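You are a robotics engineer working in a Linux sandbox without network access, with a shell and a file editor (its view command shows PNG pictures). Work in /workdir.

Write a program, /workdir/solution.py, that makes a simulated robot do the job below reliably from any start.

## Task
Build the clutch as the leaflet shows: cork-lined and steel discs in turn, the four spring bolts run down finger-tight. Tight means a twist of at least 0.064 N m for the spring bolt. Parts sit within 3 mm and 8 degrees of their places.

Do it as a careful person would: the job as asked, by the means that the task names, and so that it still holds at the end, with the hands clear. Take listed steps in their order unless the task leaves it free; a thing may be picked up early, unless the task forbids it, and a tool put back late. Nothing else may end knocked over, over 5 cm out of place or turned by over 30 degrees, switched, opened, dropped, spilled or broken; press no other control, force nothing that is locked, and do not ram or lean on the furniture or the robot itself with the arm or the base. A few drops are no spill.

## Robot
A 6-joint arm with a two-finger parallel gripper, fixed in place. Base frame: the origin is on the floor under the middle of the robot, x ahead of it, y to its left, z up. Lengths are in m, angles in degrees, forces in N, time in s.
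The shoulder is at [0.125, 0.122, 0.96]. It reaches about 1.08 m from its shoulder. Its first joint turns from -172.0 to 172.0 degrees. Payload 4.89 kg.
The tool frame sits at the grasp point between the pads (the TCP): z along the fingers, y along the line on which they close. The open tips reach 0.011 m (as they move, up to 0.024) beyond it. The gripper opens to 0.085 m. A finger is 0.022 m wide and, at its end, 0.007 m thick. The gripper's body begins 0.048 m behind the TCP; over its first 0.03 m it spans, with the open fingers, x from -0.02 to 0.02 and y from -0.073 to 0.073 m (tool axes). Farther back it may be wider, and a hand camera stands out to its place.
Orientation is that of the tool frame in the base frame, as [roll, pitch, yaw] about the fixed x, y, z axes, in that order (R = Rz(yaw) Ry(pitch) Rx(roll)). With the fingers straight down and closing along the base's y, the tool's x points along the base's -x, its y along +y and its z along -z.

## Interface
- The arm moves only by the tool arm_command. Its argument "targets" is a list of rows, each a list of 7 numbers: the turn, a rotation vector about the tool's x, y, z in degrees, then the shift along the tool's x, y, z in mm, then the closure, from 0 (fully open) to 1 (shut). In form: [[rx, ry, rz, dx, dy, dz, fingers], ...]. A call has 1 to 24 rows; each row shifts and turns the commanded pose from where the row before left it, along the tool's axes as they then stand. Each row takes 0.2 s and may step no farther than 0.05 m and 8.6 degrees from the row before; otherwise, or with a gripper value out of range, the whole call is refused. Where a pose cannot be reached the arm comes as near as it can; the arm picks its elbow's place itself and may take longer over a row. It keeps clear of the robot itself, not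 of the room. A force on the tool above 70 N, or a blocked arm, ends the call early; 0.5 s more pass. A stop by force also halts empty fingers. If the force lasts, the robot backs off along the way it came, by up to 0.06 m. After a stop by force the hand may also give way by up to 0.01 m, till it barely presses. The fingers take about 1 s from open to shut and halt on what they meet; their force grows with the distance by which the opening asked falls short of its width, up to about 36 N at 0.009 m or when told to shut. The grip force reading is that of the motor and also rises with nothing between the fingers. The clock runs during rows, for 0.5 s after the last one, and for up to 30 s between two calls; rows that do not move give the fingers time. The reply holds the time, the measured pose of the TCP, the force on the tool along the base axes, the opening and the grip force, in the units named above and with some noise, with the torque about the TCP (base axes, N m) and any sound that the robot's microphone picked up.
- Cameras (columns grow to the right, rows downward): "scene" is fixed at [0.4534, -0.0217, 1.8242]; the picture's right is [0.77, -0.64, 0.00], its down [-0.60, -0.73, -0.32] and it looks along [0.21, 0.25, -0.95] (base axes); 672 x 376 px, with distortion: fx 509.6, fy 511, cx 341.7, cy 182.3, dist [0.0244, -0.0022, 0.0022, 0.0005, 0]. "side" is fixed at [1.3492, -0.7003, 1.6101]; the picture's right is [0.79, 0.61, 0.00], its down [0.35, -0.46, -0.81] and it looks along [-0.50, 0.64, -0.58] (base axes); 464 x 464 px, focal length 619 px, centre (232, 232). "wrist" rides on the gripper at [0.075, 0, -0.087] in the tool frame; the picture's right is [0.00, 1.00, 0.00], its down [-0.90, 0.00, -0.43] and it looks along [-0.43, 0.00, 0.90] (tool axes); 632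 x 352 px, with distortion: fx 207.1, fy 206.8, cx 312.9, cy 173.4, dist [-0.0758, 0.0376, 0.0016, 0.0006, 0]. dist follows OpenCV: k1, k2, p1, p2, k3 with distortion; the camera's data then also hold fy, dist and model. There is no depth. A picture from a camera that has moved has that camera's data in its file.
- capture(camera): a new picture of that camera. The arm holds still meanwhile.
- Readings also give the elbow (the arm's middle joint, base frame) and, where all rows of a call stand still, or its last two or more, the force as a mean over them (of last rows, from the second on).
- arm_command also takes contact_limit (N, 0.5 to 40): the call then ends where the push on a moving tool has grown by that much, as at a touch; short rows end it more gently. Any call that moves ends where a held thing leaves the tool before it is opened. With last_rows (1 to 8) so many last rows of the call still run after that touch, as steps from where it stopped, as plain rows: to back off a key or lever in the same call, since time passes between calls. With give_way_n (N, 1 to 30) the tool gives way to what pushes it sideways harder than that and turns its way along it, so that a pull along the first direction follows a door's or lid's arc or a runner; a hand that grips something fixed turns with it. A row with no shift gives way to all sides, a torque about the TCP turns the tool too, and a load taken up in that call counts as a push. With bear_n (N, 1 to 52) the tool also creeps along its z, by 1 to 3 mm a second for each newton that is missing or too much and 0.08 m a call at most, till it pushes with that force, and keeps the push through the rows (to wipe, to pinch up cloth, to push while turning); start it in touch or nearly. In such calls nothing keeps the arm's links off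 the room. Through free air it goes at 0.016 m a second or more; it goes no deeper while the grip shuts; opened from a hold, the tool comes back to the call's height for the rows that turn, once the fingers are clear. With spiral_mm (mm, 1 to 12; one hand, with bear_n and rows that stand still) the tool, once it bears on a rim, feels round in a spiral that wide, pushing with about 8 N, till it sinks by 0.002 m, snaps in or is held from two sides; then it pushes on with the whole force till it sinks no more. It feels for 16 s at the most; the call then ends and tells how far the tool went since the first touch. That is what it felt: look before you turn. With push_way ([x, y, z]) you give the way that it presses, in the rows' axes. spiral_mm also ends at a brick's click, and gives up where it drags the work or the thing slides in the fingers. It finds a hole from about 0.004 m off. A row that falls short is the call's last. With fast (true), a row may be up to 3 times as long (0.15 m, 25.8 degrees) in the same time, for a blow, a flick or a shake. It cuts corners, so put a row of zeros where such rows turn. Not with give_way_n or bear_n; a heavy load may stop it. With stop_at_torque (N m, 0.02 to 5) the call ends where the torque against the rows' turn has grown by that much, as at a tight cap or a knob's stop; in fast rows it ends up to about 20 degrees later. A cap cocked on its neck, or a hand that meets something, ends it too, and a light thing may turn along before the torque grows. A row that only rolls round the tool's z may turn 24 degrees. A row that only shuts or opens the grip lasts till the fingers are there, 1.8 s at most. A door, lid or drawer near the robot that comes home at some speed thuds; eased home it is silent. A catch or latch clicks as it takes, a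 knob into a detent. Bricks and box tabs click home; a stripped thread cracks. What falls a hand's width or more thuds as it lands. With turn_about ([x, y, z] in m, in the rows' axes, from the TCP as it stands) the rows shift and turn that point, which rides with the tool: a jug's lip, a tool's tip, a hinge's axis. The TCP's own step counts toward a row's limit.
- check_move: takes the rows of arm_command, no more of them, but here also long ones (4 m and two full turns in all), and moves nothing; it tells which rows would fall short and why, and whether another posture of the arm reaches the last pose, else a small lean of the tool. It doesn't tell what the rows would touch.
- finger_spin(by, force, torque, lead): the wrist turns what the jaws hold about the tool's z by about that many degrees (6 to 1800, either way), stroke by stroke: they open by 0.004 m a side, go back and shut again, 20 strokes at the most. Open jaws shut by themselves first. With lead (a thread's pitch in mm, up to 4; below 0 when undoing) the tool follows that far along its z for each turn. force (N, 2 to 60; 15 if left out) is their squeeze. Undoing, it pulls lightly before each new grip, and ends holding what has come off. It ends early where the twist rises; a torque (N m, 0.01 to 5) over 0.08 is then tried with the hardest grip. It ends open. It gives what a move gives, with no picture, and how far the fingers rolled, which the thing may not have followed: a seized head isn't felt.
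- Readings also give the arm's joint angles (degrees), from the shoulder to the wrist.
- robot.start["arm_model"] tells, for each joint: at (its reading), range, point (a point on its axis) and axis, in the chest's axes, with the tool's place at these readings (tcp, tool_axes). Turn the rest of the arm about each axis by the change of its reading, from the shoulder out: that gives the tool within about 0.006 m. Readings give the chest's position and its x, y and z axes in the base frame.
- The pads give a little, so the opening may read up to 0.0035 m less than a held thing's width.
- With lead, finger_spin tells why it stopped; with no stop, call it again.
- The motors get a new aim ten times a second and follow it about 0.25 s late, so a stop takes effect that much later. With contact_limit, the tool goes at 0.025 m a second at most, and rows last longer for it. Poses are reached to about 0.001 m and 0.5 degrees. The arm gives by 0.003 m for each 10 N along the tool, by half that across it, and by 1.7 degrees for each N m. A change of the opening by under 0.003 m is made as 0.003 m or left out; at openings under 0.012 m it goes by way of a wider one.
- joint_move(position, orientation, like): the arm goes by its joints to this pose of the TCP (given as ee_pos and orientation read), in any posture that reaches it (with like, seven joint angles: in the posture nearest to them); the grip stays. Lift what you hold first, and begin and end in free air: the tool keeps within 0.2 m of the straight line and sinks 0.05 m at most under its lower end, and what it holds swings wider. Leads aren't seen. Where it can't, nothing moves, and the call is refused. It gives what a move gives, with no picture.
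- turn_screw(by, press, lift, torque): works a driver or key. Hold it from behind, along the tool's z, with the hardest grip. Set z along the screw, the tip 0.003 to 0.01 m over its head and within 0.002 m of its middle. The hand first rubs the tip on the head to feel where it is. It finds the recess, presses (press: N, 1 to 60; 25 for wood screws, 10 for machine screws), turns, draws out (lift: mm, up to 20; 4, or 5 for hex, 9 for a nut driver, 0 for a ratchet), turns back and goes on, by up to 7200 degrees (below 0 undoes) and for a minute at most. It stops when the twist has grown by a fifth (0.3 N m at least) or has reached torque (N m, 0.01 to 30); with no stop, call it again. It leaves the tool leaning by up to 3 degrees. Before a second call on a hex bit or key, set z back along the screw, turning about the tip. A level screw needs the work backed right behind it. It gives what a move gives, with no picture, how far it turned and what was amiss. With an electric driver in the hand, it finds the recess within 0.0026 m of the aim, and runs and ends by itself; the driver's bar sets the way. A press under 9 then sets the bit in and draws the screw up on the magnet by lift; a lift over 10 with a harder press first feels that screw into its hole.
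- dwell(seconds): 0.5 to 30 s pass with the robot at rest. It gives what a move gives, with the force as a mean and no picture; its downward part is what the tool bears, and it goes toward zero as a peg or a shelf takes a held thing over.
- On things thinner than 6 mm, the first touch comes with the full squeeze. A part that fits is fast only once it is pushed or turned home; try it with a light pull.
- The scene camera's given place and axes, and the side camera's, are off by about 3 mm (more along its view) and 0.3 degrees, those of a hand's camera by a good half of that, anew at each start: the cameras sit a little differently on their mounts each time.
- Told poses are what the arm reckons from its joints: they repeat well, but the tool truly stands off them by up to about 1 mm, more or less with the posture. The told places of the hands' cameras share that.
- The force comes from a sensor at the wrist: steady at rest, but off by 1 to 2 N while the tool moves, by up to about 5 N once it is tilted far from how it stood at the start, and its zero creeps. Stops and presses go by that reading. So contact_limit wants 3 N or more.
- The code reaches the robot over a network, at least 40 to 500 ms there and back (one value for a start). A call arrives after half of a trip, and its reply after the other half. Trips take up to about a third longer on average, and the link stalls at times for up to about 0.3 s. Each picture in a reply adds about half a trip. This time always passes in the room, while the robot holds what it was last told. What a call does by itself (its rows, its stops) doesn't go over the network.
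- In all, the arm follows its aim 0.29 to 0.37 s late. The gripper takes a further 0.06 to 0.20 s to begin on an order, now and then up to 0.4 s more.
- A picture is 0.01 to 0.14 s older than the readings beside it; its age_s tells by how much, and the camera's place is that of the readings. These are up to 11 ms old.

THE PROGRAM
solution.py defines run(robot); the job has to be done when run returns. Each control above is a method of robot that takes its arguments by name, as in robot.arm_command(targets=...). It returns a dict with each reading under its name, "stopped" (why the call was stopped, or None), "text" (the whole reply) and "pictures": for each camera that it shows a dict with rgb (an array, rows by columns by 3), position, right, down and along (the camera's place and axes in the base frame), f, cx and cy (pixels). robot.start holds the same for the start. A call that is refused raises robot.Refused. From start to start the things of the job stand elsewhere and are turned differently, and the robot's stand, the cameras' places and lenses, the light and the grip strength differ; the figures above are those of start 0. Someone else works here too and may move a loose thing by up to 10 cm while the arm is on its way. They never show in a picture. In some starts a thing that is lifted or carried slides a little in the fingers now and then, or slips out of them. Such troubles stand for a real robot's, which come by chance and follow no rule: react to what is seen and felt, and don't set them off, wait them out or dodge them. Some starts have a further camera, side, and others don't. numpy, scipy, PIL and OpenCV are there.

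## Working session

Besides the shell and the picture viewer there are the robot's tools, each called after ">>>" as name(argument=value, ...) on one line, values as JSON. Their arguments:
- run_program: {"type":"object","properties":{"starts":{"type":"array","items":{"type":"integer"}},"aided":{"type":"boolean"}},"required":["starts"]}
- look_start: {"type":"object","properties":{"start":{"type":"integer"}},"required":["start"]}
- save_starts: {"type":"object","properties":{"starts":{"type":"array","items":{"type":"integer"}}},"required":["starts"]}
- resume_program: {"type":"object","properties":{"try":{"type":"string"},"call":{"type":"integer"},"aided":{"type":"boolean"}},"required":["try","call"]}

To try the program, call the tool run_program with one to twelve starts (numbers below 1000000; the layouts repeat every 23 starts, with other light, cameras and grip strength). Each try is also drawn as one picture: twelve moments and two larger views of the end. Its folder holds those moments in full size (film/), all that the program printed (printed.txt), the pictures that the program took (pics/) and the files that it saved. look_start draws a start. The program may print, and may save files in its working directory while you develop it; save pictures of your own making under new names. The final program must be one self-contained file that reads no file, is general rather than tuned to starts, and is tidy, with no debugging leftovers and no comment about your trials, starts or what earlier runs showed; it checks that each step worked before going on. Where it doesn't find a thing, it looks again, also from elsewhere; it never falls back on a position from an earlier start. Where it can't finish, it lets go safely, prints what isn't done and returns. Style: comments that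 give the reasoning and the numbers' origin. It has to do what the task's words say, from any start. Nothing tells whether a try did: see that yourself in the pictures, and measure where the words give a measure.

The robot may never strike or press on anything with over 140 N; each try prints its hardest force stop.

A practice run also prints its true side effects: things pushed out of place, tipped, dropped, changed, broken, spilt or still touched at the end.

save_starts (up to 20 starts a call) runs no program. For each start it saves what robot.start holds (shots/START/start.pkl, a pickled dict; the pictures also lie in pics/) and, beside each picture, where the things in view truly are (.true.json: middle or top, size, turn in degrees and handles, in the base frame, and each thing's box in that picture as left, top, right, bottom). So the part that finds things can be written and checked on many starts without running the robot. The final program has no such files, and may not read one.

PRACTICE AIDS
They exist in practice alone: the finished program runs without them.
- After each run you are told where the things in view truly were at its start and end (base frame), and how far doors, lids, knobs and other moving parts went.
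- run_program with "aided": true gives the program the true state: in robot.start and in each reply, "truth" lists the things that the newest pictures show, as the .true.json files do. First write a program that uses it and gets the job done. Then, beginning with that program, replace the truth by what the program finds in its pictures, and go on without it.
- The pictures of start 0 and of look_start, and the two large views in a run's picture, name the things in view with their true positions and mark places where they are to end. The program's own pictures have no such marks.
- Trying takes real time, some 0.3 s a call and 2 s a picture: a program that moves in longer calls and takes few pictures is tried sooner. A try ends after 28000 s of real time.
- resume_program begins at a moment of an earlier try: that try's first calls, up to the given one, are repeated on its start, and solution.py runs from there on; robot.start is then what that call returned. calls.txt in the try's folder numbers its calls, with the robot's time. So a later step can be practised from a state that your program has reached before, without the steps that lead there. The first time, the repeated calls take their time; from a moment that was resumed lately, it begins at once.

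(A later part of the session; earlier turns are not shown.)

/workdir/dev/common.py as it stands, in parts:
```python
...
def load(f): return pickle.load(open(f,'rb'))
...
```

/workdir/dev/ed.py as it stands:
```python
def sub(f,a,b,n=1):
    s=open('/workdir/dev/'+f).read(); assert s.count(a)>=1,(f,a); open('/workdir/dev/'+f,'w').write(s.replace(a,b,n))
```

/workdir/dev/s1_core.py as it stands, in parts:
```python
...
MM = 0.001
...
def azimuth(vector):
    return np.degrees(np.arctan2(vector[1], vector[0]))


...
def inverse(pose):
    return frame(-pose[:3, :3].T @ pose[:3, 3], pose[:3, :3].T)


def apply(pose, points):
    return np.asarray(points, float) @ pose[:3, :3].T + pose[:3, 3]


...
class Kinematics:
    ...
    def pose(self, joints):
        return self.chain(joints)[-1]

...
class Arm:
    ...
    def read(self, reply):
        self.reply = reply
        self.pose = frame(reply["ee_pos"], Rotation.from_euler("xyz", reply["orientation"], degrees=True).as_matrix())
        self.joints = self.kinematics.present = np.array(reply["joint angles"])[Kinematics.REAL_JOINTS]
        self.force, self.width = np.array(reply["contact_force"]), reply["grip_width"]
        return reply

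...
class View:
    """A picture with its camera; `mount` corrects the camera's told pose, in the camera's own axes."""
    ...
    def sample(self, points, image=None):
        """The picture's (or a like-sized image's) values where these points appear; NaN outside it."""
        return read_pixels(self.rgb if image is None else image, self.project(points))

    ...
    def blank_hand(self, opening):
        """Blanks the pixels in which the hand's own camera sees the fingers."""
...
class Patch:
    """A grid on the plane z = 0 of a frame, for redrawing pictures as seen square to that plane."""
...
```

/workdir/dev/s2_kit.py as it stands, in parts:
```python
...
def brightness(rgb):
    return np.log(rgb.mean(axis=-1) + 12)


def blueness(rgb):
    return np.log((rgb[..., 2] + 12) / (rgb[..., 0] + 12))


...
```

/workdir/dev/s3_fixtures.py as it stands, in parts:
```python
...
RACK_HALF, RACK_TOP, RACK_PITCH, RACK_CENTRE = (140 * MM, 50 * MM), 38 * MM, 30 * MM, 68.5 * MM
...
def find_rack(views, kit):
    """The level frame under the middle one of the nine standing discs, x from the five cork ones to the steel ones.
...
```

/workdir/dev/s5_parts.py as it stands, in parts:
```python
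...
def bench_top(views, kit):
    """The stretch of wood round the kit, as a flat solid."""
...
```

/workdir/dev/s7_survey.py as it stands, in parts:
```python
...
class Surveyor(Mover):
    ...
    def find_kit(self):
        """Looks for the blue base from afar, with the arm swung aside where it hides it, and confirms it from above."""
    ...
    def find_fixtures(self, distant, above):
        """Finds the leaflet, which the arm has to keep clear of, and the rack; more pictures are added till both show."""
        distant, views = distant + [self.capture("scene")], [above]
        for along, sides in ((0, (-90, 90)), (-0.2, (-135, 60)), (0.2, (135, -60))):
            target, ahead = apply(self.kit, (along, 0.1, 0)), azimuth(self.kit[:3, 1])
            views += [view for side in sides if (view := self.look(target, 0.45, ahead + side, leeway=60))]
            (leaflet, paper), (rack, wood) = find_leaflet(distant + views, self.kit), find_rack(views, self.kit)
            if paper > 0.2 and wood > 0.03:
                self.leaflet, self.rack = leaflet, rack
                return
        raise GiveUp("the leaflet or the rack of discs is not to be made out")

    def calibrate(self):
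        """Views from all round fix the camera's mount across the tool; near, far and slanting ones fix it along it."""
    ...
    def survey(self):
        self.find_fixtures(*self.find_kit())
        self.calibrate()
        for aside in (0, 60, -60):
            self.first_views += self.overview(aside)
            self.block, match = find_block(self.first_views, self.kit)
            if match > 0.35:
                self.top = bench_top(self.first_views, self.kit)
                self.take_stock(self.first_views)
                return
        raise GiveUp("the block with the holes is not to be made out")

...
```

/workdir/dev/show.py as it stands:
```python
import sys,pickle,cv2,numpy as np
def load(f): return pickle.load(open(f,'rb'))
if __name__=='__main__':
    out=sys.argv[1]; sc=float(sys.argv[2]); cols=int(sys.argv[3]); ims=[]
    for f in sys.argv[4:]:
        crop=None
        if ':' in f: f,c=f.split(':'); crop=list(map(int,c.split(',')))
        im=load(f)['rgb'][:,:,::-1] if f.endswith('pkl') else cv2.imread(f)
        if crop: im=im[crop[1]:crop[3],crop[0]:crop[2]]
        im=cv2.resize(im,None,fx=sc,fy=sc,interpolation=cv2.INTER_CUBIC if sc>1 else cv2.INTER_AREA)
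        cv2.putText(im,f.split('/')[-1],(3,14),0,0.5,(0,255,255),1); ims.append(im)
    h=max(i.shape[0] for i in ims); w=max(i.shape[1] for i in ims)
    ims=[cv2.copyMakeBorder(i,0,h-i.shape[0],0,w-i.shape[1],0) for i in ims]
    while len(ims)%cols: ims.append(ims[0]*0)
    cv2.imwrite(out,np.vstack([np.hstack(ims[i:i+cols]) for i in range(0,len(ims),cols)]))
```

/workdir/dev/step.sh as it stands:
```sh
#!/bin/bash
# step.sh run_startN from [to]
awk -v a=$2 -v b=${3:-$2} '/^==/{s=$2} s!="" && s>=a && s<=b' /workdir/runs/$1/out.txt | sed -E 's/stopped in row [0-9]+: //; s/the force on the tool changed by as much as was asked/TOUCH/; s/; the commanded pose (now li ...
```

```bash
cd /workdir/dev; ./step.sh 061_start103 0 1 150 | head -24; cat slips.py; python3 - <<'E'
from dry import *
F=sorted(glob.glob(f'/workdir/runs/061_start103/c*_s1.pkl'))
for f in F:
    p=load(f); t=[t for t in p['truth'] if 'steel' in t['name']]
    print(f[-11:-4],p['who'][1],[((apply(inverse(p['kit']),t['centre'])*1000).round().tolist(),t['tilt']) for t in t if abs(t['centre'][2]-.818)>.002],len(t))
E
```

```text
== 0 disc 1 of the pack (cork-lined disc) 25 86 29
rack -4 0.33 [ 0.1 2.2 -7.9 -0.3 0.1 0. ]
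take True -1.0 0.0032 [ 0.2 -0.4 -0. ]
LOST
 ring [-0. 0.07 0.08 0. 0. ]
 ring [0.02 0.05 0.09 0. 0. ]
see False
rack -4 0.36 [ 0.2 0.8 -33.9 -0.9 -1. -88.4]
stray [0.46 0.41 0.42 0.28 0.29 0.1 0.4 0.13]
 close 0.38 [-165.6 136.8 2.1] 0
take False -0.67 0.018 [ 0.2 -0.5 0.4]
dip 0 -0.8
 ring [0.31 0.24 0.24 0.55 0. ]
see True [-0.4 0.1 36. ] 0 -180
== 1 disc 2 of the pack (steel disc) 45 230 41
rack 4 -0.05 [ 0. 7.9 7.4 12.3 2.4 -22.2]
stray [0.17]
stray [0.06 0.1 0.12 0.16 0.14 0.17 0.11 0.2 ]
 close 0.05 [-742.4 -86.6 -4.2] 59
stray [ 0.08 0.14 -0.04 0.17 0.07 0.13 0.07 0.09]
 close 0.15 [-24.7 432.6 57.3] 75
END GiveUp('a steel disc lies where the fingers cannot get at it') 
import glob,re
for d in sorted(glob.glob('/workdir/runs/04[1-8]*')+glob.glob('/workdir/runs/05[078]*')):
    try: L=open(d+'/out.txt').read().split('\n')
    except: continue
    for i,l in enumerate(L):
        if l.startswith('=='): s=int(l.split()[1])
        if l=='LOST':
            nxt=[]
            for x in L[i+1:]:
                if x.startswith(('take','==','END')): break
                if x.startswith((' close','rack')) or x.startswith('see True'): nxt.append(x)
            x=nxt[-1] if nxt else ''
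            r='slot' if x.startswith('rack') else re.sub(r'\s+',' ',x.replace(' close','').replace('see True','seated'))[:34]
            print(d[14:17]+d[-2:],'cs'[s%2],r,end=' | ')
c046_s1 in_slot [] 0
c047_s1 in_slot [] 0
c048_s1 overview [] 0
c049_s1 overview [] 0
c050_s1 overview [] 0
c051_s1 overview [] 0
c052_s1 overview [] 0
c053_s1 overview [] 0
c054_s1 overview [] 0
c055_s1 overview [] 0
c056_s1 overview [] 0
c057_s1 overview [] 0
c058_s1 overview [] 0
c059_s1 overview [] 0
c060_s1 overview [] 0
c061_s1 overview [] 0
c062_s1 overview [] 0
c063_s1 overview [] 0
c064_s1 overview [] 0
c065_s1 overview [] 0
c066_s1 overview [] 0
c067_s1 overview [] 0
c068_s1 overview [] 0
c069_s1 overview [] 0
c070_s1 overview [] 0
c071_s1 find_stray [] 0
c072_s1 find_stray [] 0
c073_s1 find_stray [] 0
c074_s1 overview [] 0
c075_s1 overview [] 0
c076_s1 overview [] 0
c077_s1 overview [] 0
c078_s1 overview [] 0
c079_s1 overview [] 0
c080_s1 overview [] 0
c081_s1 overview [] 0
c082_s1 overview [] 0
c083_s1 overview [] 0
c084_s1 overview [] 0
c085_s1 overview [] 0
c086_s1 overview [] 0
```

View /workdir/runs/061_start103/film.png

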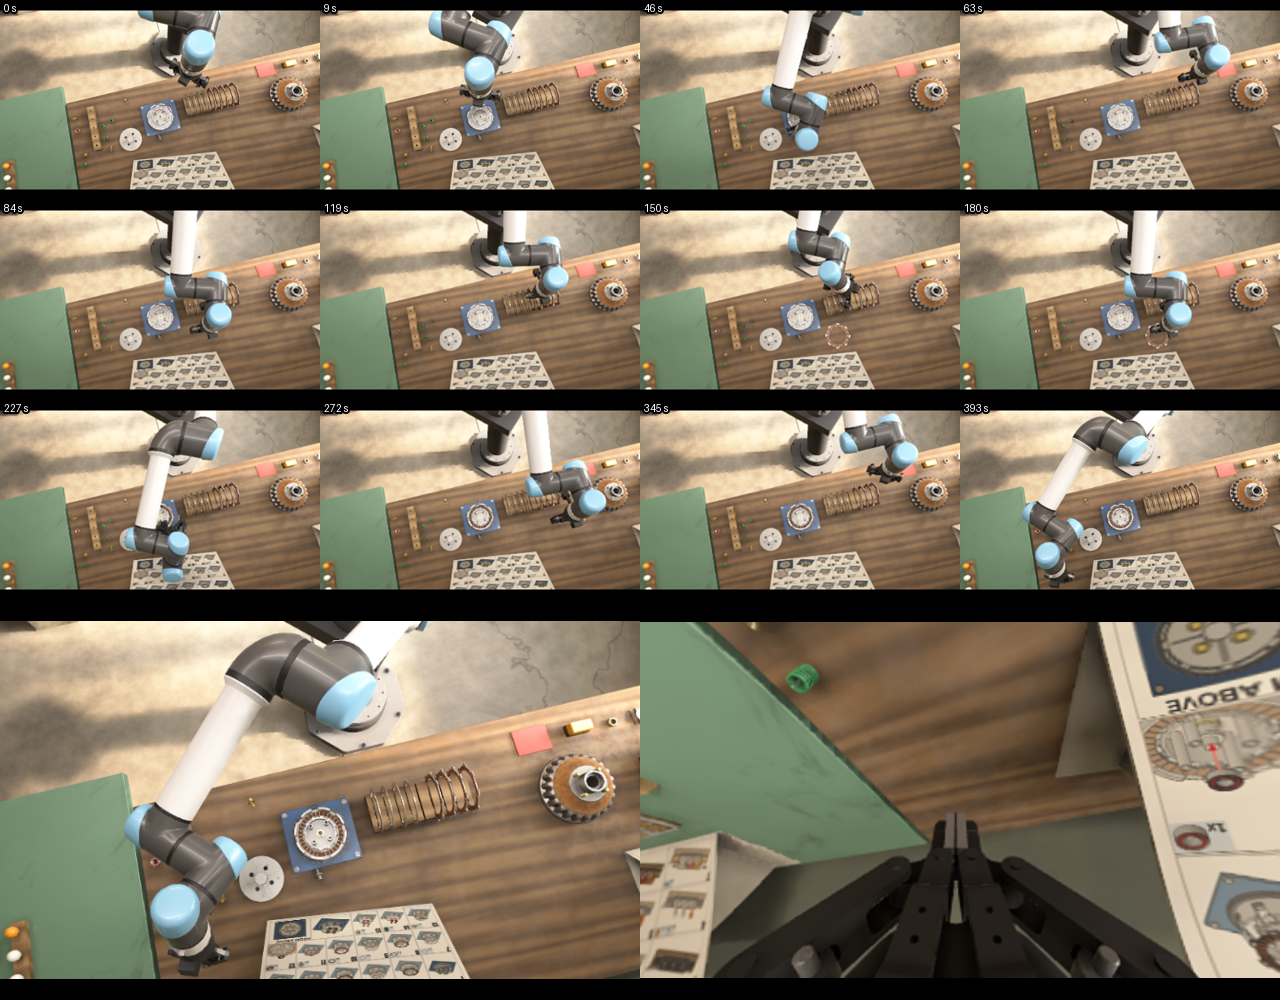

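```bash
cd /workdir/dev; cat s3_fixtures.py; python3 - <<'E'
from dry import *
np.set_printoptions(suppress=True,precision=1)
for s in range(102,114):
    S=load(f'/workdir/runs/061_start{s}/state0.pkl'); K=inverse(S['kit'])
    print(s,(K@S['rack'])[:2,3]*1000,round(azimuth((K@S['rack'])[:3,0]),1),(K@S['leaflet'])[:2,3]*1000,(K@S['block'])[:2,3]*1000)
E
```

```text
# ---------------------------------------------------------------- the leaflet, the rack and the block

LEAFLET_HALF, LEAFLET_LENGTH, LEAFLET_FOOT, LEAFLET_LEAN = 211 * MM, 300 * MM, 10 * MM, 30.0


def leaflet_sheet(foot):
    """The sheet's frame, z up along it and y into its stand, from a level frame under its lower edge."""
    return foot @ shift(z=LEAFLET_FOOT) @ turn(EX, -LEAFLET_LEAN)


def find_leaflet(views, kit):
    """The level frame under the leaflet's lower edge: along its outline, paper lies inside and wood outside."""
    def outline(inset):
        bottom = [(x, 0, inset) for x in np.linspace(-0.19, 0.19, 10)]
        sides = [(side * (LEAFLET_HALF - inset), 0, z) for side in (-1, 1) for z in np.linspace(0.02, 0.2, 10)]
        return apply(leaflet_sheet(frame()), bottom + sides)

    def score(places, yaw, gap):
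        inside, outside = (apply(kit, places[:, None] + apply(turn(UP, yaw), outline(inset))) for inset in (gap, -gap))
        steps = [view.sample(inside, paper) - view.sample(outside, paper) for view, paper in zip(views, papers)]
        return known_mean(np.clip(steps, -0.6, 0.6), 1.0).mean(axis=1)

    papers = [cv2.GaussianBlur(brightness(view.rgb) + blueness(view.rgb), (0, 0), 1) for view in views]
    places = Patch(shift(y=0.1), 0.45, 0.35, 10 * MM).points.reshape(-1, 3)
    yaws = np.arange(-45, 46, 3)
    scores = np.array([score(places, yaw, 7 * MM) for yaw in yaws])
    best = np.unravel_index(np.argmax(scores), scores.shape)
    places, yaws = Patch(frame(places[best[1]]), 0.012, 0.012, 1.5 * MM).points.reshape(-1, 3), yaws[best[0]] + np.arange(-3, 3.1, 0.5)
    scores = np.array([score(places, yaw, 4 * MM) for yaw in yaws])
    best = np.unravel_index(np.argmax(scores), scores.shape)
    return kit @ level(places[best[1]], yaws[best[0]]), scores[best]


RACK_HALF, RACK_TOP, RACK_PITCH, RACK_CENTRE = (140 * MM, 50 * MM), 38 * MM, 30 * MM, 68.5 * MM
BLOCK_HALF, BLOCK_TOP = (113 * MM, 17 * MM), 22 * MM
BLOCK_HOLES = np.array([(45 * MM * k, 0, BLOCK_TOP) for k in range(-2, 3)])


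def find_rack(views, kit):
    """The level frame under the middle one of the nine standing discs, x from the five cork ones to the steel ones.

    A ring is redder (cork) or bluer (steel) than what shows half a pitch before and behind it. The fixtures
    stand square to each other, which leaves four ways to try.
    """
    angles, best = np.radians(np.arange(-75, 76, 25)), (-1, None)
    arc = np.column_stack([0 * angles, 52 * MM * np.sin(angles), RACK_CENTRE + 52 * MM * np.cos(angles)])
    for yaw in (0, 90):
        patch, combs = Patch(kit @ turn(UP, yaw), 0.6, 0.6, RACK_PITCH / 10), []
        for feature in (redness, blueness):
            total = 0
            for view in views:
                image = feature(view.rgb)
                rings = np.array([view.sample(patch.points + patch.pose[:3, :3] @ point, image) for point in arc])
                rise = rings - np.maximum(np.roll(rings, 5, axis=2), np.roll(rings, -5, axis=2))
                total = total + np.clip(np.nan_to_num(rise) + 0.02, -0.1, 0.2).mean(axis=0)
            combs.append(total / len(views))
        for way in (1, -1):
            score = sum(np.roll(combs[slot > 0], -10 * way * slot, axis=1) for slot in range(-4, 5)) / 9
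            row, column, value = peak(score)
            if value > best[0]:
                best = value, level(patch.point(row, column), azimuth(way * patch.pose[:3, 0]))
    return best[1], best[0]


def find_block(views, kit):
    """The level frame under the wooden block, x along its row of five holes, and how well they match."""
    patch = Patch(kit @ shift(z=BLOCK_TOP), 0.55, 0.3, 1 * MM)
    seen = [np.isfinite(view.sample(patch.points)[..., 0]) for view in views]
    response = known_mean(np.where(seen, [bore_response(view, patch, 3.5 * MM, 9 * MM) for view in views], np.nan))
    response, best = cv2.GaussianBlur(response, (0, 0), 1), (-1, kit)
    for yaw in np.r_[-4:5, 86:95]:
        cells = np.round(apply(turn(UP, yaw), BLOCK_HOLES)[:, :2] / patch.cell).astype(int)
        each = np.array([np.roll(response, (-y, -x), axis=(0, 1)) for x, y in cells])
        row, column, value = peak((each.mean(axis=0) + each.min(axis=0)) / 2)
        if value > best[0]:
            best = value, level(patch.point(row, column) - BLOCK_TOP * UP, azimuth(kit[:3, 0]) + yaw)
    return best[1], best[0]
102 [-268.9  -17.4] 0.1 [-46.9 165.2] [345.2 -29.4]
103 [-382.5  -18.5] -179.8 [-28.5 203.4] [346.1 -28.8]
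104 [-271.9  -17.9] 0.0 [-17.9 194.7] [345.3 -29.6]
105 [-267.8  -16.5] 0.0 [ 56.9 199.5] [345.9 -29.1]
106 [-271.9  -19.3] -0.0 [-90.7 153.5] [345.6 -29.3]
107 [-272.2  -19.4] 0.0 [ 36.1 174.7] [346.  -29.7]
108 [-268.4  -18.9] -0.2 [  3.  182.4] [344.8 -30.3]
109 [-269.2  -18.9] -0.0 [-35.3 176.6] [344.8 -29.5]
110 [-268.6  -22.6] -0.0 [-45.2 195.7] [344.9 -29.3]
111 [-271.2  -21.9] -0.1 [  9.6 185.2] [345.3 -31. ]
112 [-268.6  -18.7] 0.1 [106.6 167.8] [345.7 -29.3]
113 [-268.1  -19.3] -0.1 [-63.2 190.3] [344.9 -29.7]
```

```bash
cd /workdir/dev; cat > t_rack.py <<'E'
from dry import *
from multiprocessing import Pool
def V(p):
    v=View(p,p['mount']); v.blank_hand(p['width']); return v
def scores(views,kit):
    angles = np.radians(np.arange(-75, 76, 25)); out=[]
    arc = np.column_stack([0 * angles, 52 * MM * np.sin(angles), RACK_CENTRE + 52 * MM * np.cos(angles)])
    patch, combs = Patch(kit, 0.6, 0.15, RACK_PITCH / 10), []
    for feature in (redness, blueness):
        total = 0
        for view in views:
            image = feature(view.rgb)
            rings = np.array([view.sample(patch.points + patch.pose[:3, :3] @ point, image) for point in arc])
            rise = rings - np.maximum(np.roll(rings, 5, axis=2), np.roll(rings, -5, axis=2))
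            total = total + np.clip(np.nan_to_num(rise) + 0.02, -0.1, 0.2).mean(axis=0)
        combs.append(total / len(views))
    true=(np.abs(patch.x+.27)<.012)&(np.abs(patch.y+.019)<.015); t=None; f=-1
    for way in (1, -1):
        each=np.array([np.roll(combs[slot > 0], -10 * way * slot, axis=1) for slot in range(-4, 5)])
        score=each.mean(0)
        if way==1:
            k=np.argmax(np.where(true,score,-1)); t=score.flat[k]; e=each.reshape(9,-1)[:,k]
        f=max(f,np.where(true&(way==1),-1,score).max())
    return round(t*1000),round(f*1000),round(e[:5].mean()*1000),round(e[5:].mean()*1000)
def one(d):
    P=[load(f) for f in sorted(glob.glob(d+'/c*_find.pkl'))]
    kit=P[-1]['kit']; k0=[p for p in P if 'find_fixtures' in p['who'] or 'survey' in p['who'][:3]]
    far=[p for p in P if p['camera']=='wrist' and 'look' in p['who'] and ('find_fixtures' in p['who'] or 'find_kit' in p['who'])][-3:]
    ov=[V(p) for p in P if 'overview' in p['who']]
    return d[-12:],scores([V(p) for p in far],kit) if far else None,scores(ov,kit)
if __name__=='__main__':
    for r in Pool(4).map(one,sorted(glob.glob('/workdir/runs/061_*')+glob.glob('/workdir/runs/05[78]_*'))): print(*r)
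E
nproc; timeout 550 python3 t_rack.py
```

```text
2multiprocessing.pool.RemoteTraceback: 
"""
Traceback (most recent call last):
  File "/workdir/dev/t_rack.py", line 30, in one
    return d[-12:],scores([V(p) for p in far],kit) if far else None,scores(ov,kit)
                                                                    ~~~~~~^^^^^^^^
  File "/workdir/dev/t_rack.py", line 16, in scores
    combs.append(total / len(views))
                 ~~~~~~^~~~~~~~~~~~
ZeroDivisionError: division by zero
"""

The above exception was the direct cause of the following exception:

Traceback (most recent call last):
  File "/workdir/dev/t_rack.py", line 32, in <module>
    for r in Pool(4).map(one,sorted(glob.glob('/workdir/runs/061_*')+glob.glob('/workdir/runs/05[78]_*'))): print(*r)
             ~~~~~~~~~~~^^^^^^^^^^^^^^^^^^^^^^^^^^^^^^^^^^^^^^^^^^^^^^^^^^^^^^^^^^^^^^^^^^^^^^^^^^^^^^^^^^
ZeroDivisionError: division by zero
```

```bash
cd /workdir/dev; sed -i 's/,scores(ov,kit)$/,scores(ov,kit) if ov else None/; s/Pool(4)/Pool(2)/' t_rack.py; timeout 550 python3 t_rack.py
```

```text
/057_start78 (104, 90, 135, 65) (34, 29, 32, 36)
/057_start79 (108, 91, 142, 65) (35, 31, 36, 34)
/057_start80 (92, 83, 118, 59) (31, 28, 33, 29)
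/057_start81 (94, 69, 66, 129) (34, 30, 33, 36)
/057_start82 (127, 95, 148, 102) (30, 28, 32, 28)
/057_start83 (102, 84, 113, 87) (36, 32, 34, 38)
/057_start84 (115, 91, 147, 76) (33, 30, 35, 31)
/057_start85 (100, 82, 103, 95) (33, 30, 33, 33)
/057_start86 (94, 71, 72, 123) (35, 31, 33, 37)
/057_start87 (127, 93, 148, 101) (37, 32, 35, 39)
/057_start88 (88, 67, 56, 127) (36, 31, 34, 38)
/057_start89 (116, 88, 148, 76) (38, 34, 35, 42)
058_start100 (118, 93, 148, 82) None
058_start101 (125, 94, 151, 92) (36, 32, 34, 38)
/058_start90 (120, 92, 139, 95) (37, 35, 36, 38)
/058_start91 (113, 89, 115, 111) (36, 31, 34, 38)
/058_start92 (86, 71, 49, 133) (35, 31, 36, 33)
/058_start93 (91, 71, 82, 102) (33, 30, 34, 32)
/058_start94 (112, 86, 149, 66) (32, 29, 34, 29)
/058_start95 (111, 88, 105, 119) (37, 32, 34, 39)
/058_start96 (80, 62, 44, 124) (39, 37, 38, 41)
/058_start97 (124, 90, 141, 103) (33, 29, 36, 28)
/058_start98 (118, 93, 138, 93) (31, 28, 31, 32)
/058_start99 (89, 70, 48, 140) (36, 33, 35, 38)
061_start102 (81, 63, 85, 76) (36, 33, 34, 38)
061_start103 (47, 52, 80, 5) (34, 31, 33, 35)
061_start104 (63, 50, 57, 70) (34, 30, 33, 36)
061_start105 (59, 57, 78, 34) (35, 32, 34, 35)
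061_start106 (81, 66, 84, 77) (34, 30, 32, 36)
061_start107 (76, 62, 76, 76) (37, 32, 34, 41)
061_start108 (64, 57, 47, 85) (35, 31, 34, 35)
061_start109 (60, 54, 70, 48) (31, 28, 34, 29)
061_start110 (65, 53, 59, 73) (35, 32, 34, 37)
061_start111 (60, 51, 61, 59) (36, 31, 34, 39)
061_start112 (65, 58, 68, 60) (37, 34, 36, 39)
061_start113 (79, 64, 93, 61) (37, 32, 36, 38)
```

```bash
cd /workdir/dev; sed -n '/    def find_kit/,/    def calibrate/p' final_049.py.txt; sed -n '/    def survey/,/    def overview/p' final_049.py.txt; python3 - <<'E'
from dry import *
for d in ('058_start101','061_start103'):
    P=[load(f) for f in sorted(glob.glob(f'/workdir/runs/{d}/c*_find.pkl'))]; K=inverse(P[-1]['kit'])
    for p in P[:9]: print(d,p['camera'],p['who'][:3],(apply(K,p['position'])*1000).round())
E
```

```text
    def find_kit(self):
        """Looks for the blue base from afar, with the arm swung aside where it hides it, and confirms it from above."""
        self.arm.open_to(FULL_OPENING)
        self.arm.line(self.raised(self.arm.aim, self.bench + 0.36))
        home = self.arm.joints
        for aside in (0, 40, -40, 80, -80):
            if aside:
                with contextlib.suppress(Balked):
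                    self.travel(self.kinematics.pose(home + (aside, 0, 0, 0, 0, 0)))
            views = [self.capture(camera) for camera in self.robot.start["pictures"]]
            guesses = sorted((found for view in views for found in base_candidates(view, self.bench)), key=lambda f: -f[0])
            for _, guess in guesses[:3]:
                above = self.look(guess[:3, 3], 0.45, self.toward_robot(guess[:3, 3]), leeway=90)
                for _, kit in base_candidates(above, self.bench) if above else []:
                    if np.linalg.norm(kit[:3, 3] - guess[:3, 3]) < 0.06:
                        faces_robot = (kit[:3, 3] - self.kinematics.shoulder) @ kit[:3, 1] > 0
                        self.kit = kit if faces_robot else kit @ turn(UP, 180)
                        return above
        raise GiveUp("the clutch basket is nowhere to be seen")

    def survey(self):
        views, scene = [self.find_kit()], self.capture("scene")
        ahead = azimuth(self.kit[:3, 1])
        views += [view for side in (-90, 90) if (view := self.look(apply(self.kit, (0, 0.1, 0)), 0.45, ahead + side, leeway=60))]
        self.leaflet, match = find_leaflet(views + [scene], self.kit)
        if match < 0.15:
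            raise GiveUp("the leaflet, which the arm has to keep clear of, is not to be made out")
        self.rack, match = find_rack(views, self.kit)
        if match < 0.03:
            raise GiveUp("the rack of discs is not to be made out")
        self.calibrate()
        views = self.first_views = self.overview()
        self.top = bench_top(views, self.kit)
        self.block, match = find_block(views, self.kit)
        if match < 0.35:
            raise GiveUp("the block with the holes is not to be made out")
        self.take_stock(views)

    def calibrate(self):
    def survey(self):
        views, scene = [self.find_kit()], self.capture("scene")
        ahead = azimuth(self.kit[:3, 1])
        views += [view for side in (-90, 90) if (view := self.look(apply(self.kit, (0, 0.1, 0)), 0.45, ahead + side, leeway=60))]
        self.leaflet, match = find_leaflet(views + [scene], self.kit)
        if match < 0.15:
            raise GiveUp("the leaflet, which the arm has to keep clear of, is not to be made out")
        self.rack, match = find_rack(views, self.kit)
        if match < 0.03:
            raise GiveUp("the rack of discs is not to be made out")
        self.calibrate()
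        views = self.first_views = self.overview()
        self.top = bench_top(views, self.kit)
        self.block, match = find_block(views, self.kit)
        if match < 0.35:
            raise GiveUp("the block with the holes is not to be made out")
        self.take_stock(views)

    def calibrate(self):
        """Views from all round fix the camera's mount across the tool; near, far and slanting ones fix it along it."""
        views, front = [], azimuth(-self.kit[:3, 1])
        for distance, side, slant in [(0.17, 90, 12), (0.16, 135, 15), (0.17, 45, 40), (0.25, 0, 12), (0.16, 0, 0),
                                      (0.17, -45, 40), (0.17, -90, 12), (0.16, -135, 15)]:
            view = self.look(apply(self.kit, (0, 0, POST_TOP)), distance, front + side, slant)
            if view is not None:
                match, kit = match_posts(view, self.kit)
                if match > 0.6:
                    views.append(view)
                    self.kit = kit
        if len(views) < 4:
            raise GiveUp("the four posts of the hub are not to be made out")
        self.mount, self.kit, error = calibrate(views, self.kit)
        if error > 0.6:
            raise GiveUp("the pictures of the hub do not agree with each other")
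        self.bench = self.kit[2, 3]
        for fixture in (self.leaflet, self.rack):
            fixture[2, 3] = self.bench

    def overview(self, aside=0.0):
058_start101 scene ['find_kit', 'survey', 'begin'] [ -20. -257. 1115.]
058_start101 wrist ['find_kit', 'survey', 'begin'] [-112. -217.  447.]
058_start101 side ['find_kit', 'survey', 'begin'] [ 747. -363.  719.]
058_start101 wrist ['look', 'find_kit', 'survey'] [ -36. -114.  435.]
058_start101 scene ['survey', 'begin', 'run'] [ -20. -257. 1115.]
058_start101 wrist ['look', 'survey', 'begin'] [118.  98. 435.]
058_start101 wrist ['look', 'survey', 'begin'] [-115.   98.  435.]
058_start101 wrist ['look', 'calibrate', 'survey'] [ 36.  -2. 249.]
058_start101 wrist ['look', 'calibrate', 'survey'] [ 30.  29. 237.]
061_start103 scene ['find_kit', 'survey', 'begin'] [   8.  111. 1151.]
061_start103 wrist ['find_kit', 'survey', 'begin'] [-180. -135.  457.]
061_start103 side ['find_kit', 'survey', 'begin'] [ 638. -736. 1106.]
061_start103 wrist ['look', 'find_kit', 'survey'] [ -46. -112.  435.]
061_start103 scene ['find_fixtures', 'survey', 'begin'] [   8.  111. 1151.]
061_start103 wrist ['look', 'find_fixtures', 'survey'] [118.  98. 435.]
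061_start103 wrist ['look', 'find_fixtures', 'survey'] [-116.   97.  435.]
061_start103 wrist ['look', 'calibrate', 'survey'] [ 37.  -3. 249.]
061_start103 wrist ['look', 'calibrate', 'survey'] [ 30.  30. 237.]
```

```bash
cd /workdir/dev; d=../runs/061_start103; python3 show.py /tmp/a.png 1 2 $d/c004_find.pkl $d/c006_find.pkl $d/c007_find.pkl ../runs/061_start105/c00[4]_find.pkl; sed -n '/^def redness/,/^def wood_relative/p' s1_core.py s2_kit.py | head -60; grep -n -A12 "^def known_mean" s1_core.py
```

```text
def redness(rgb):
    return np.log((rgb[..., 0] + 12) / (rgb[..., 1] + 12))


def wood_relative(view, kit):
```

View /tmp/a.png

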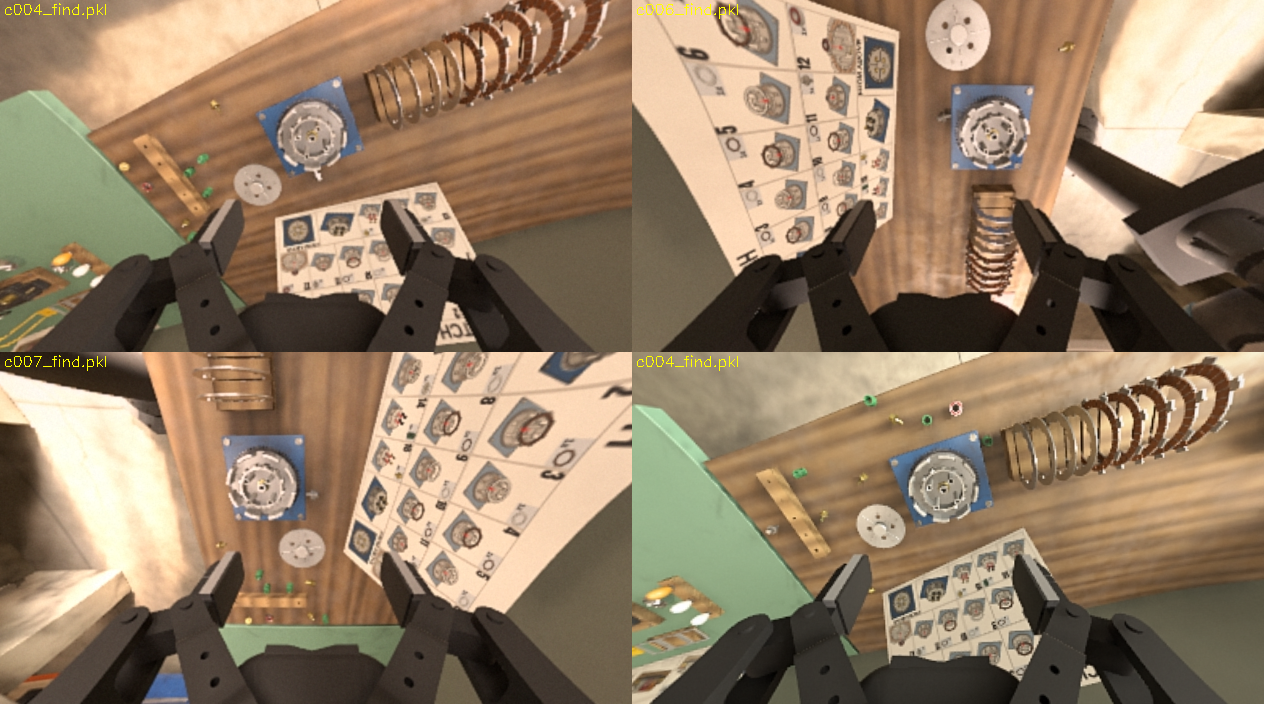

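```bash
cd /workdir/dev; cat > t_rack.py <<'E'
from dry import *
from multiprocessing import Pool
def V(p):
    v=View(p,p['mount']); v.blank_hand(p['width']); return v
def comb(views,patch,feature,radius,span=75):
    angles = np.radians(np.linspace(-span, span, 7)); total=0
    arc = np.column_stack([0 * angles, radius * np.sin(angles), RACK_CENTRE + radius * np.cos(angles)])
    for view in views:
        image = feature(view.rgb)
        rings = np.array([view.sample(patch.points + patch.pose[:3, :3] @ point, image) for point in arc])
        rise = rings - np.maximum(np.roll(rings, 5, axis=2), np.roll(rings, -5, axis=2))
        total = total + np.clip(np.nan_to_num(rise) + 0.02, -0.1, 0.2).mean(axis=0)
    return total/len(views)
def judge(patch,combs):
    true=(np.abs(patch.x+.27)<.012)&(np.abs(patch.y+.019)<.015); f=-1
    for way in (1, -1):
        score=np.mean([np.roll(combs[slot > 0], -10 * way * slot, axis=1) for slot in range(-4, 5)],axis=0)
        if way==1: t=score[true].max()
        f=max(f,np.where((np.abs(patch.x+.27)<.012)&(way==1),-1,score).max())
    return round(t*1000),round((t-f)*1000)
def one(d):
    P=[load(f) for f in sorted(glob.glob(d+'/c*_find.pkl'))]
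    far=[p for p in P if p['camera']=='wrist' and p['who'][0]=='look' and p['who'][1] in ('find_fixtures','find_kit','survey')][-3:]
    if len(far)<3: return d[-11:],None
    kit=far[-1]['kit']; views=[V(p) for p in far]; patch=Patch(kit,.6,.15,RACK_PITCH/10)
    red=comb(views,patch,redness,.052); blue=comb(views,patch,blueness,.052); rim=comb(views,patch,brightness,.058); rb=comb(views,patch,blueness,.058)
    both=comb(views,patch,lambda rgb:blueness(rgb)+.5*brightness(rgb),.058)
    return d[-11:],[judge(patch,[red,s]) for s in (blue,rim,rb,both,np.maximum(blue,rim),(blue+rim)/2)]
if __name__=='__main__':
    R=[r for r in Pool(2).map(one,sorted(glob.glob('/workdir/runs/061_*')+glob.glob('/workdir/runs/05[078]_*')+glob.glob('/workdir/runs/04[1-8]_*'))) if r[1]]
    A=np.array([r[1] for r in R]); print(len(A)); print('score min',A[...,0].min(0),'margins sorted\n',np.sort(A[...,1],axis=0)[:8],'\nmedian',np.median(A[...,1],axis=0))
    for r in R:
        if r[1][0][1]<5: print(r)
E
timeout 570 python3 t_rack.py; grep -n -A4 "^def brightness\|^def blueness" s*.py
```

```text
73
score min [47 34 48 46 49 38] margins sorted
 [[-6 -5 -3 -4  5 -1]
 [ 1 -5  2  0  6  0]
 [ 3 -4  3  2  7  0]
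 [ 4 -3  3  3  7  1]
 [ 4 -3  3  3  7  2]
 [ 5 -2  3  3  7  2]
 [ 6 -1  4  3  8  3]
 [ 6 -1  4  4  8  3]] 
median [11.  4. 10.  9. 11.  9.]
('043_start49', [(64, 1), (65, 1), (78, 11), (77, 10), (71, 7), (63, 0)])
('043_start50', [(47, 3), (46, 2), (57, 10), (55, 8), (52, 7), (45, 1)])
('058_start95', [(64, 4), (66, 5), (72, 6), (75, 6), (72, 11), (65, 5)])
('61_start103', [(49, -6), (59, 3), (70, 10), (72, 9), (63, 7), (54, -1)])
('61_start105', [(58, 4), (62, 9), (71, 11), (72, 13), (68, 11), (59, 6)])
s2_kit.py:17:def brightness(rgb):
s2_kit.py-18-    return np.log(rgb.mean(axis=-1) + 12)
s2_kit.py-19-
s2_kit.py-20-
s2_kit.py:21:def blueness(rgb):
s2_kit.py-22-    return np.log((rgb[..., 2] + 12) / (rgb[..., 0] + 12))
s2_kit.py-23-
s2_kit.py-24-
s2_kit.py-25-def yellowness(rgb):
```

```bash
cd /workdir/dev; python3 - <<'E'
s=open('t_rack.py').read()
a=s.index("    kit=far[-1]['kit']"); b=s.index("if __name__")
s=s[:a]+'''    ov=[p for p in P if 'overview' in p['who']]
    if not ov: return d[-11:],None
    kit=P[-1]['kit']; patch=Patch(kit,.6,.1,RACK_PITCH/10); out=[]
    C=[[comb([V(p) for p in g],patch,f,r)*len(g)/3 for f,r in ((redness,.052),(blueness,.052),(brightness,.058),(blueness,.058))] for g in (far,ov)]
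    for red,blue,rim,rb in (C[1],np.add(C[0],C[1])): out+=[judge(patch,[red,s]) for s in (blue,np.maximum(blue,rim),np.maximum(blue,rb))]
    return d[-11:],out
'''+s[b:]
open('t_rack2.py','w').write(s)
E
timeout 570 python3 t_rack2.py
```

```text
72
score min [ 98 105 105 141 151 155] margins sorted
 [[ 7  7  6 16  4  8]
 [ 8  7  7 16  7 11]
 [ 8  8  7 17 11 13]
 [ 8  8  7 18 13 13]
 [ 8  8  7 19 15 13]
 [ 8  8  8 19 15 14]
 [ 9  9  8 20 15 14]
 [ 9  9  8 20 17 14]] 
median [12. 12. 12. 23. 23. 21.]
```

```bash
cd /workdir/dev; python3 - <<'E'
from ed import sub
sub('s7_survey.py','''                self.leaflet, self.rack = leaflet, rack
                return
''','''                self.leaflet, self.rack = leaflet, rack
                return views
''')
sub('s7_survey.py','''        self.find_fixtures(*self.find_kit())
        self.calibrate()''','''        high_views = self.find_fixtures(*self.find_kit())
        self.calibrate()''')
sub('s7_survey.py','''                self.top = bench_top(self.first_views, self.kit)
''','''                self.rack = find_rack(high_views + self.first_views, self.kit)[0]  # from afar, steel may just mirror the wood
                self.top = bench_top(self.first_views, self.kit)
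''')
E
./step.sh 061_start107 19 19 130 | head -70
```

```text
== 19 spring bolt 4 168 2035 107
inspect spring bolt [0.43 0.38 0.44] [307.7 110.3 10. ] -0.32
take spring bolt there 0.4 None width 18.0 0.0189 err [ 0.2 -0.7 0.1 3.2 1.7 -0.8]
inspect spring bolt [0.42 0.36 0.48] [179. -58.4 7.4] 0.38
hole [0.94 0.79]
take spring bolt there 0.43 None width 12.0 0.0122 err [ 0.3 -0.4 0.1 -1.7 -0. -3.2]
insert spring bolt True [ 0.7 -0.1 -0.2] [ 0.9 -1.8 3.1]
take spring bolt there 0.49 None width 12.0 0.0122 err [-0. 0.6 -0.8 -1.7 1.7 -1.7]
DROP spring bolt [99. -4. 89.]
 now []
LOST 2134.5 [100. -4. 151.]
on clutch spring bolt 0.38 [-17.3 19.6 76. ] -1.0
inspect spring bolt [0.49 0.38] [-18.7 20.1 76. ] 1.0
take spring bolt there 0.26 None width 12.0 0.0134 err [ 0. 0. -2.4 0.9 1.7 -4.5]
LOST 2187.9 [ -1. 25. 133.]
on clutch spring bolt 0.34 [ 20. -19.8 76. ] -1.0
inspect spring bolt [0.5 0.33] [-18.4 20. 76. ] 1.0
take spring bolt there 0.26 None width 12.0 0.0077 err [ 4.6 0.4 -4.6 0.9 10.5 1.5]
LOST 2245.3 [ -1. 25. 133.]
on clutch spring bolt 0.35 [-15.9 21. 76. ] 1.0
inspect spring bolt [0.51 0.26 0.31] [-19.3 20.9 76. ] 1.0
take spring bolt there -0.11 True width 12.0 0.0195 err [ -0.5 -0.1 -35. 0.9 3.5 -1.5]
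inspect spring bolt [0.48] [-18.9 20.7 76. ] 1.0
take spring bolt there 0.42 None width 12.0 0.0122 err [-0.5 0.4 -2.8 1.7 5.2 -0. ]
LOST 2330.9 [ -6. 33. 135.]
on clutch spring bolt 0.37 [-17.2 20. 76. ] -1.0
inspect spring bolt [0.47 0.38 0.43] [-18.3 20.1 76. ] 1.0
take spring bolt there 0.28 None width 12.0 0.0077 err [ 4.3 0.5 -4.6 1.7 8.7 3. ]
LOST 2391.2 [ -1. 25. 134.]
on clutch spring bolt 0.37 [-14.2 -19.9 76. ] 1.0
inspect spring bolt [0.52 0.28 0.36] [-18.9 -19. 76. ] 1.0
take spring bolt there 0.31 None width 12.0 0.0122 err [ 0.1 0.4 -2.7 2.6 1.7 1.5]
LOST 2449.8 [ -6. -6. 135.]
on clutch spring bolt 0.36 [-14.7 20.4 76. ] 1.0
inspect spring bolt [0.49 0.42 0.4 ] [-18.9 20.8 76. ] 1.0
take spring bolt there 0.38 None width 12.0 0.0122 err [ 0.5 0.3 -2.5 1.7 1.7 -0. ]
LOST 2511.4 [ -6. 34. 135.]
on clutch spring bolt 0.33 [-13.4 20.1 76. ] 1.0
inspect spring bolt [0.5 0.27] [-18.5 21.1 76. ] 1.0
take spring bolt there 0.41 None width 12.0 0.0122 err [ 0.1 0.4 -2.2 0. -0. 6. ]
LOST 2570.4 [ -5. 34. 135.]
on clutch spring bolt 0.34 [-15.8 20.6 76. ] 1.0
inspect spring bolt [0.51 0.32] [-18.7 20.7 76. ] 1.0
take spring bolt there 0.35 None width 12.0 0.0128 err [-0.1 0.3 -2.4 -2.6 3.5 -4.5]
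LOST 2628.7 [ -3. 30. 135.]
on clutch spring bolt 0.37 [-16. 19.2 76. ] 1.0
inspect spring bolt [0.48 0.24 0.36] [-18.8 19.9 76. ] 1.0
take spring bolt there -0.01 True width 12.0 0.0195 err [ 0.3 0.3 -35.5 5.2 -0. -0. ]
END GiveUp('the spring bolt will not go into its place') 
```

```bash
cd /workdir/dev; for s in 102 104 105 106 108 109 110 111 113; do echo == $s; grep -A4 "^LOST [0-9]" ../runs/061_start$s/out.txt | grep -A1 "on clutch" | grep -v '^--' | sed -E 's/ +/ /g' | cut -c1-100; done;  ./step.sh 061_start108 19 19 200 | head -24
```

```text
== 102
on clutch spring 0.04 [ 16.4 -15.1 75.5] 1.0
inspect spring [-0.21 -0.17 -0.21] [134.7 -71.7 13. ] 1.0
== 104
on clutch release bearing 0.28 [-22.4 -8.3 69.5] 0.0
inspect release bearing [0.14 0.22 0. ] [-51.3 -38.1 12. ] 0.0
== 105
on clutch release bearing 0.22 [ 22.6 -23.2 69.5] 0.0
inspect release bearing [-0.01 0.02 0.04] [ -9. -133.7 12. ] 0.0
== 106
== 108
on clutch release bearing 0.25 [-30.7 -26.8 69.5] 0.0
inspect release bearing [0.25 0.18 0.25] [ 45.9 164.7 12. ] 0.0
== 109
on clutch spring bolt 0.36 [ 42.1 -34.5 72.5] -0.32
inspect spring bolt [0.34 0.39 0.35] [ 41.2 -34.3 72.5] -0.32
== 110
on clutch push piece 0.4 [ 18.3 -19.6 72.7] -1.0
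inspect push piece [0.32 0.31 0.29] [-10.4 -37.1 72.7] 1.0
on clutch push piece 0.39 [-17.7 -19.6 72.7] -1.0
inspect push piece [0.32 0.29 0.34] [-31.2 8.5 69.3] -0.41
on clutch pressure plate 0.32 [-0.7 1.8 83.2] 1.0
inspect pressure plate [0.58 0.55 0.56] [173.7 43.3 10. ] 1.0
== 111
on clutch release bearing 0.2 [ 36.1 -34.3 69.5] 0.0
inspect release bearing [0.01 0.15 0.2 ] [ 28.2 -117.6 12. ] 0.0
== 113
== 19 spring bolt 4 239 2416 177
pressure plate []
release bearing []
spring []
spring bolt [(0.09, 82, 75, 10, 108), (0.02, -92, 74, 13, 0), (-0.03, -145, 32, 10, 108), (-0.15, 133, 139, 10, 108), (-0.18, 35, 132, 7, 68)]
push piece []
pressure plate []
release bearing []
spring []
spring bolt []
push piece []
pressure plate []
release bearing []
spring []
spring bolt []
push piece []
END GiveUp('no spring bolt is to be found') 
```

```bash
cd /workdir/dev; grep -E "^spring bolt \[|^==|LOST|DROP|alked|haul|inspect spring bolt" ../runs/061_start108/out.txt | sed -n '1,200p' | grep -v "disc" | sed -E 's/ +/ /g' | cut -c1-170 | head -60; echo; ./step.sh 061_start109 16 19 120 | grep -A12 DROP | head -40
```

```text
spring bolt [(0.52, -44, 114, 10, 108), (0.44, 190, -73, 10, 108), (0.44, 115, -75, 10, 108), (0.42, 382, 120, 10, 108), (0.34, 383, 122, 10, 108)]
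== 9 the push piece 66 644 59
haul [ 0. 0.71 -0.71]
DROP push piece [130. 54. 64.]
LOST 758.7 [130. 54. 125.]
spring bolt [(0.5, -44, 114, 10, 108), (0.46, 189, -73, 10, 108), (0.43, 115, -75, 10, 108), (0.42, 383, 120, 10, 108), (0.4, 381, 119, 10, 108)]
== 10 the release bearing 102 880 93
DROP release bearing [ 26. 80. 101.]
LOST 917.5 [ 25. 80. 153.]
balked the hand has no room where it is needed
spring bolt [(0.5, -44, 114, 10, 108), (0.46, 190, -73, 10, 108), (0.45, 115, -75, 10, 108), (0.43, 382, 119, 10, 108), (0.41, 383, 121, 10, 108)]
== 11 the pressure plate 140 1145 137
== 12 spring 1 146 1190 139
== 13 spring 2 152 1234 141
== 14 spring 3 158 1281 142
== 15 spring 4 164 1320 144
== 16 spring bolt 1 170 1363 145
inspect spring bolt [0.47 0.4 0.41] [189.9 -72.7 10. ] -0.32
inspect spring bolt [0.45 0.52 0.48] [177.4 -55. 7.4] 0.38
== 17 spring bolt 2 182 1651 150
inspect spring bolt [0.39 0.48 0.44] [381.4 118.3 10. ] -0.32
haul [ 0.22 0.13 -0.97]
inspect spring bolt [0.42 0.41 0.43] [243.9 -34. 10. ] -0.32
inspect spring bolt [0.49 0.52 0.51] [240.6 -59.5 7.4] 0.38
== 18 spring bolt 3 198 1983 157
inspect spring bolt [0.54 0.51 0.49] [-44.2 114.3 10. ] -0.32
inspect spring bolt [0.54 0.48 0.59] [150. 30.7 7.4] 0.38
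LOST 2056.8 [339. -31. 75.]
inspect spring bolt [ 0. -0.23 -0.21] [174.9 72.2 13.5] 1.0
inspect spring bolt [-0.2 -0.18 -0.2 ] [180.9 53. 10. ] -0.32
spring bolt [(0.43, 115, -75, 10, 108), (0.08, 88, 69, 7, 68), (-0.04, 371, -32, 7, 68), (-0.05, -164, 35, 10, 108), (-0.18, 44, 137, 13, 0)]
inspect spring bolt [0.52 0.47 0.42] [115.1 -74.1 10. ] -0.32
inspect spring bolt [0.46 0.45 0.52] [152. -59.8 7.4] 0.38
inspect spring bolt [0.48 0.43 0.44] [344.4 -31.5 19.5] 1.0
== 19 spring bolt 4 239 2416 177
spring bolt [(0.09, 82, 75, 10, 108), (0.02, -92, 74, 13, 0), (-0.03, -145, 32, 10, 108), (-0.15, 133, 139, 10, 108), (-0.18, 35, 132, 7, 68)]
spring bolt []
spring bolt []

DROP spring bolt [ 34. -5. 111.]
 now []
LOST 1256.6 [ 35. -5. 172.]
on clutch spring bolt 0.36 [ 42.1 -34.5 72.5] -0.32
inspect spring bolt [0.34 0.39 0.35] [ 41.2 -34.3 72.5] -0.32
take spring bolt there 0.5 None width 18.0 0.0189 err [-0.1 -0.3 -0. -2.4 -0. 3. ]
inspect spring bolt [0.48 0.52 0.49] [152.3 -3.9 10. ] -0.32
take spring bolt there 0.43 None width 18.0 0.0189 err [-0.1 0.3 -0.5 -1.7 -1.8 4.8]
inspect spring bolt [0.53 0.47 0.49] [149.3 1.9 7.4] 0.38
hole [0.94 0.8 ]
take spring bolt there 0.48 None width 12.0 0.0136 err [ 0.1 0.1 -0.3 1.5 -3.5 -2.1]
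insert spring bolt True [-0. 0. -0.3] [1.1 0.6 1.1]
take spring bolt there 0.35 None width 12.0 0.0136 err [ 0.1 -0.2 -0.1 -3.5 3.5 1.8]
--
DROP spring bolt [311. -14. 62.]
 now []
LOST 1694.1 [311. -14. 124.]
inspect spring bolt [0.12 0.32 0.31] [312.5 -14.4 10. ] -0.32
inspect spring bolt [0.54 0.51 0.51] [309.7 -15. 13.5] 1.0
take spring bolt there 0.43 None width 12.0 0.012 err [ 0.2 -0.2 -0. -1.7 -3.5 -1.7]
insert spring bolt True [-0.3 -0. -0.1] [1.3 0.5 0.2]
 spin 1010.0 1.1 0.0189 None
 spin 1010.0 -0.9 0.0189 None
 spin 112.0 -0.4 0.0189 TIGHT
 spin 1.0 -0.7 0.0189 TIGHT
 head -0.6
sees spring bolt 0.52 0.5
```

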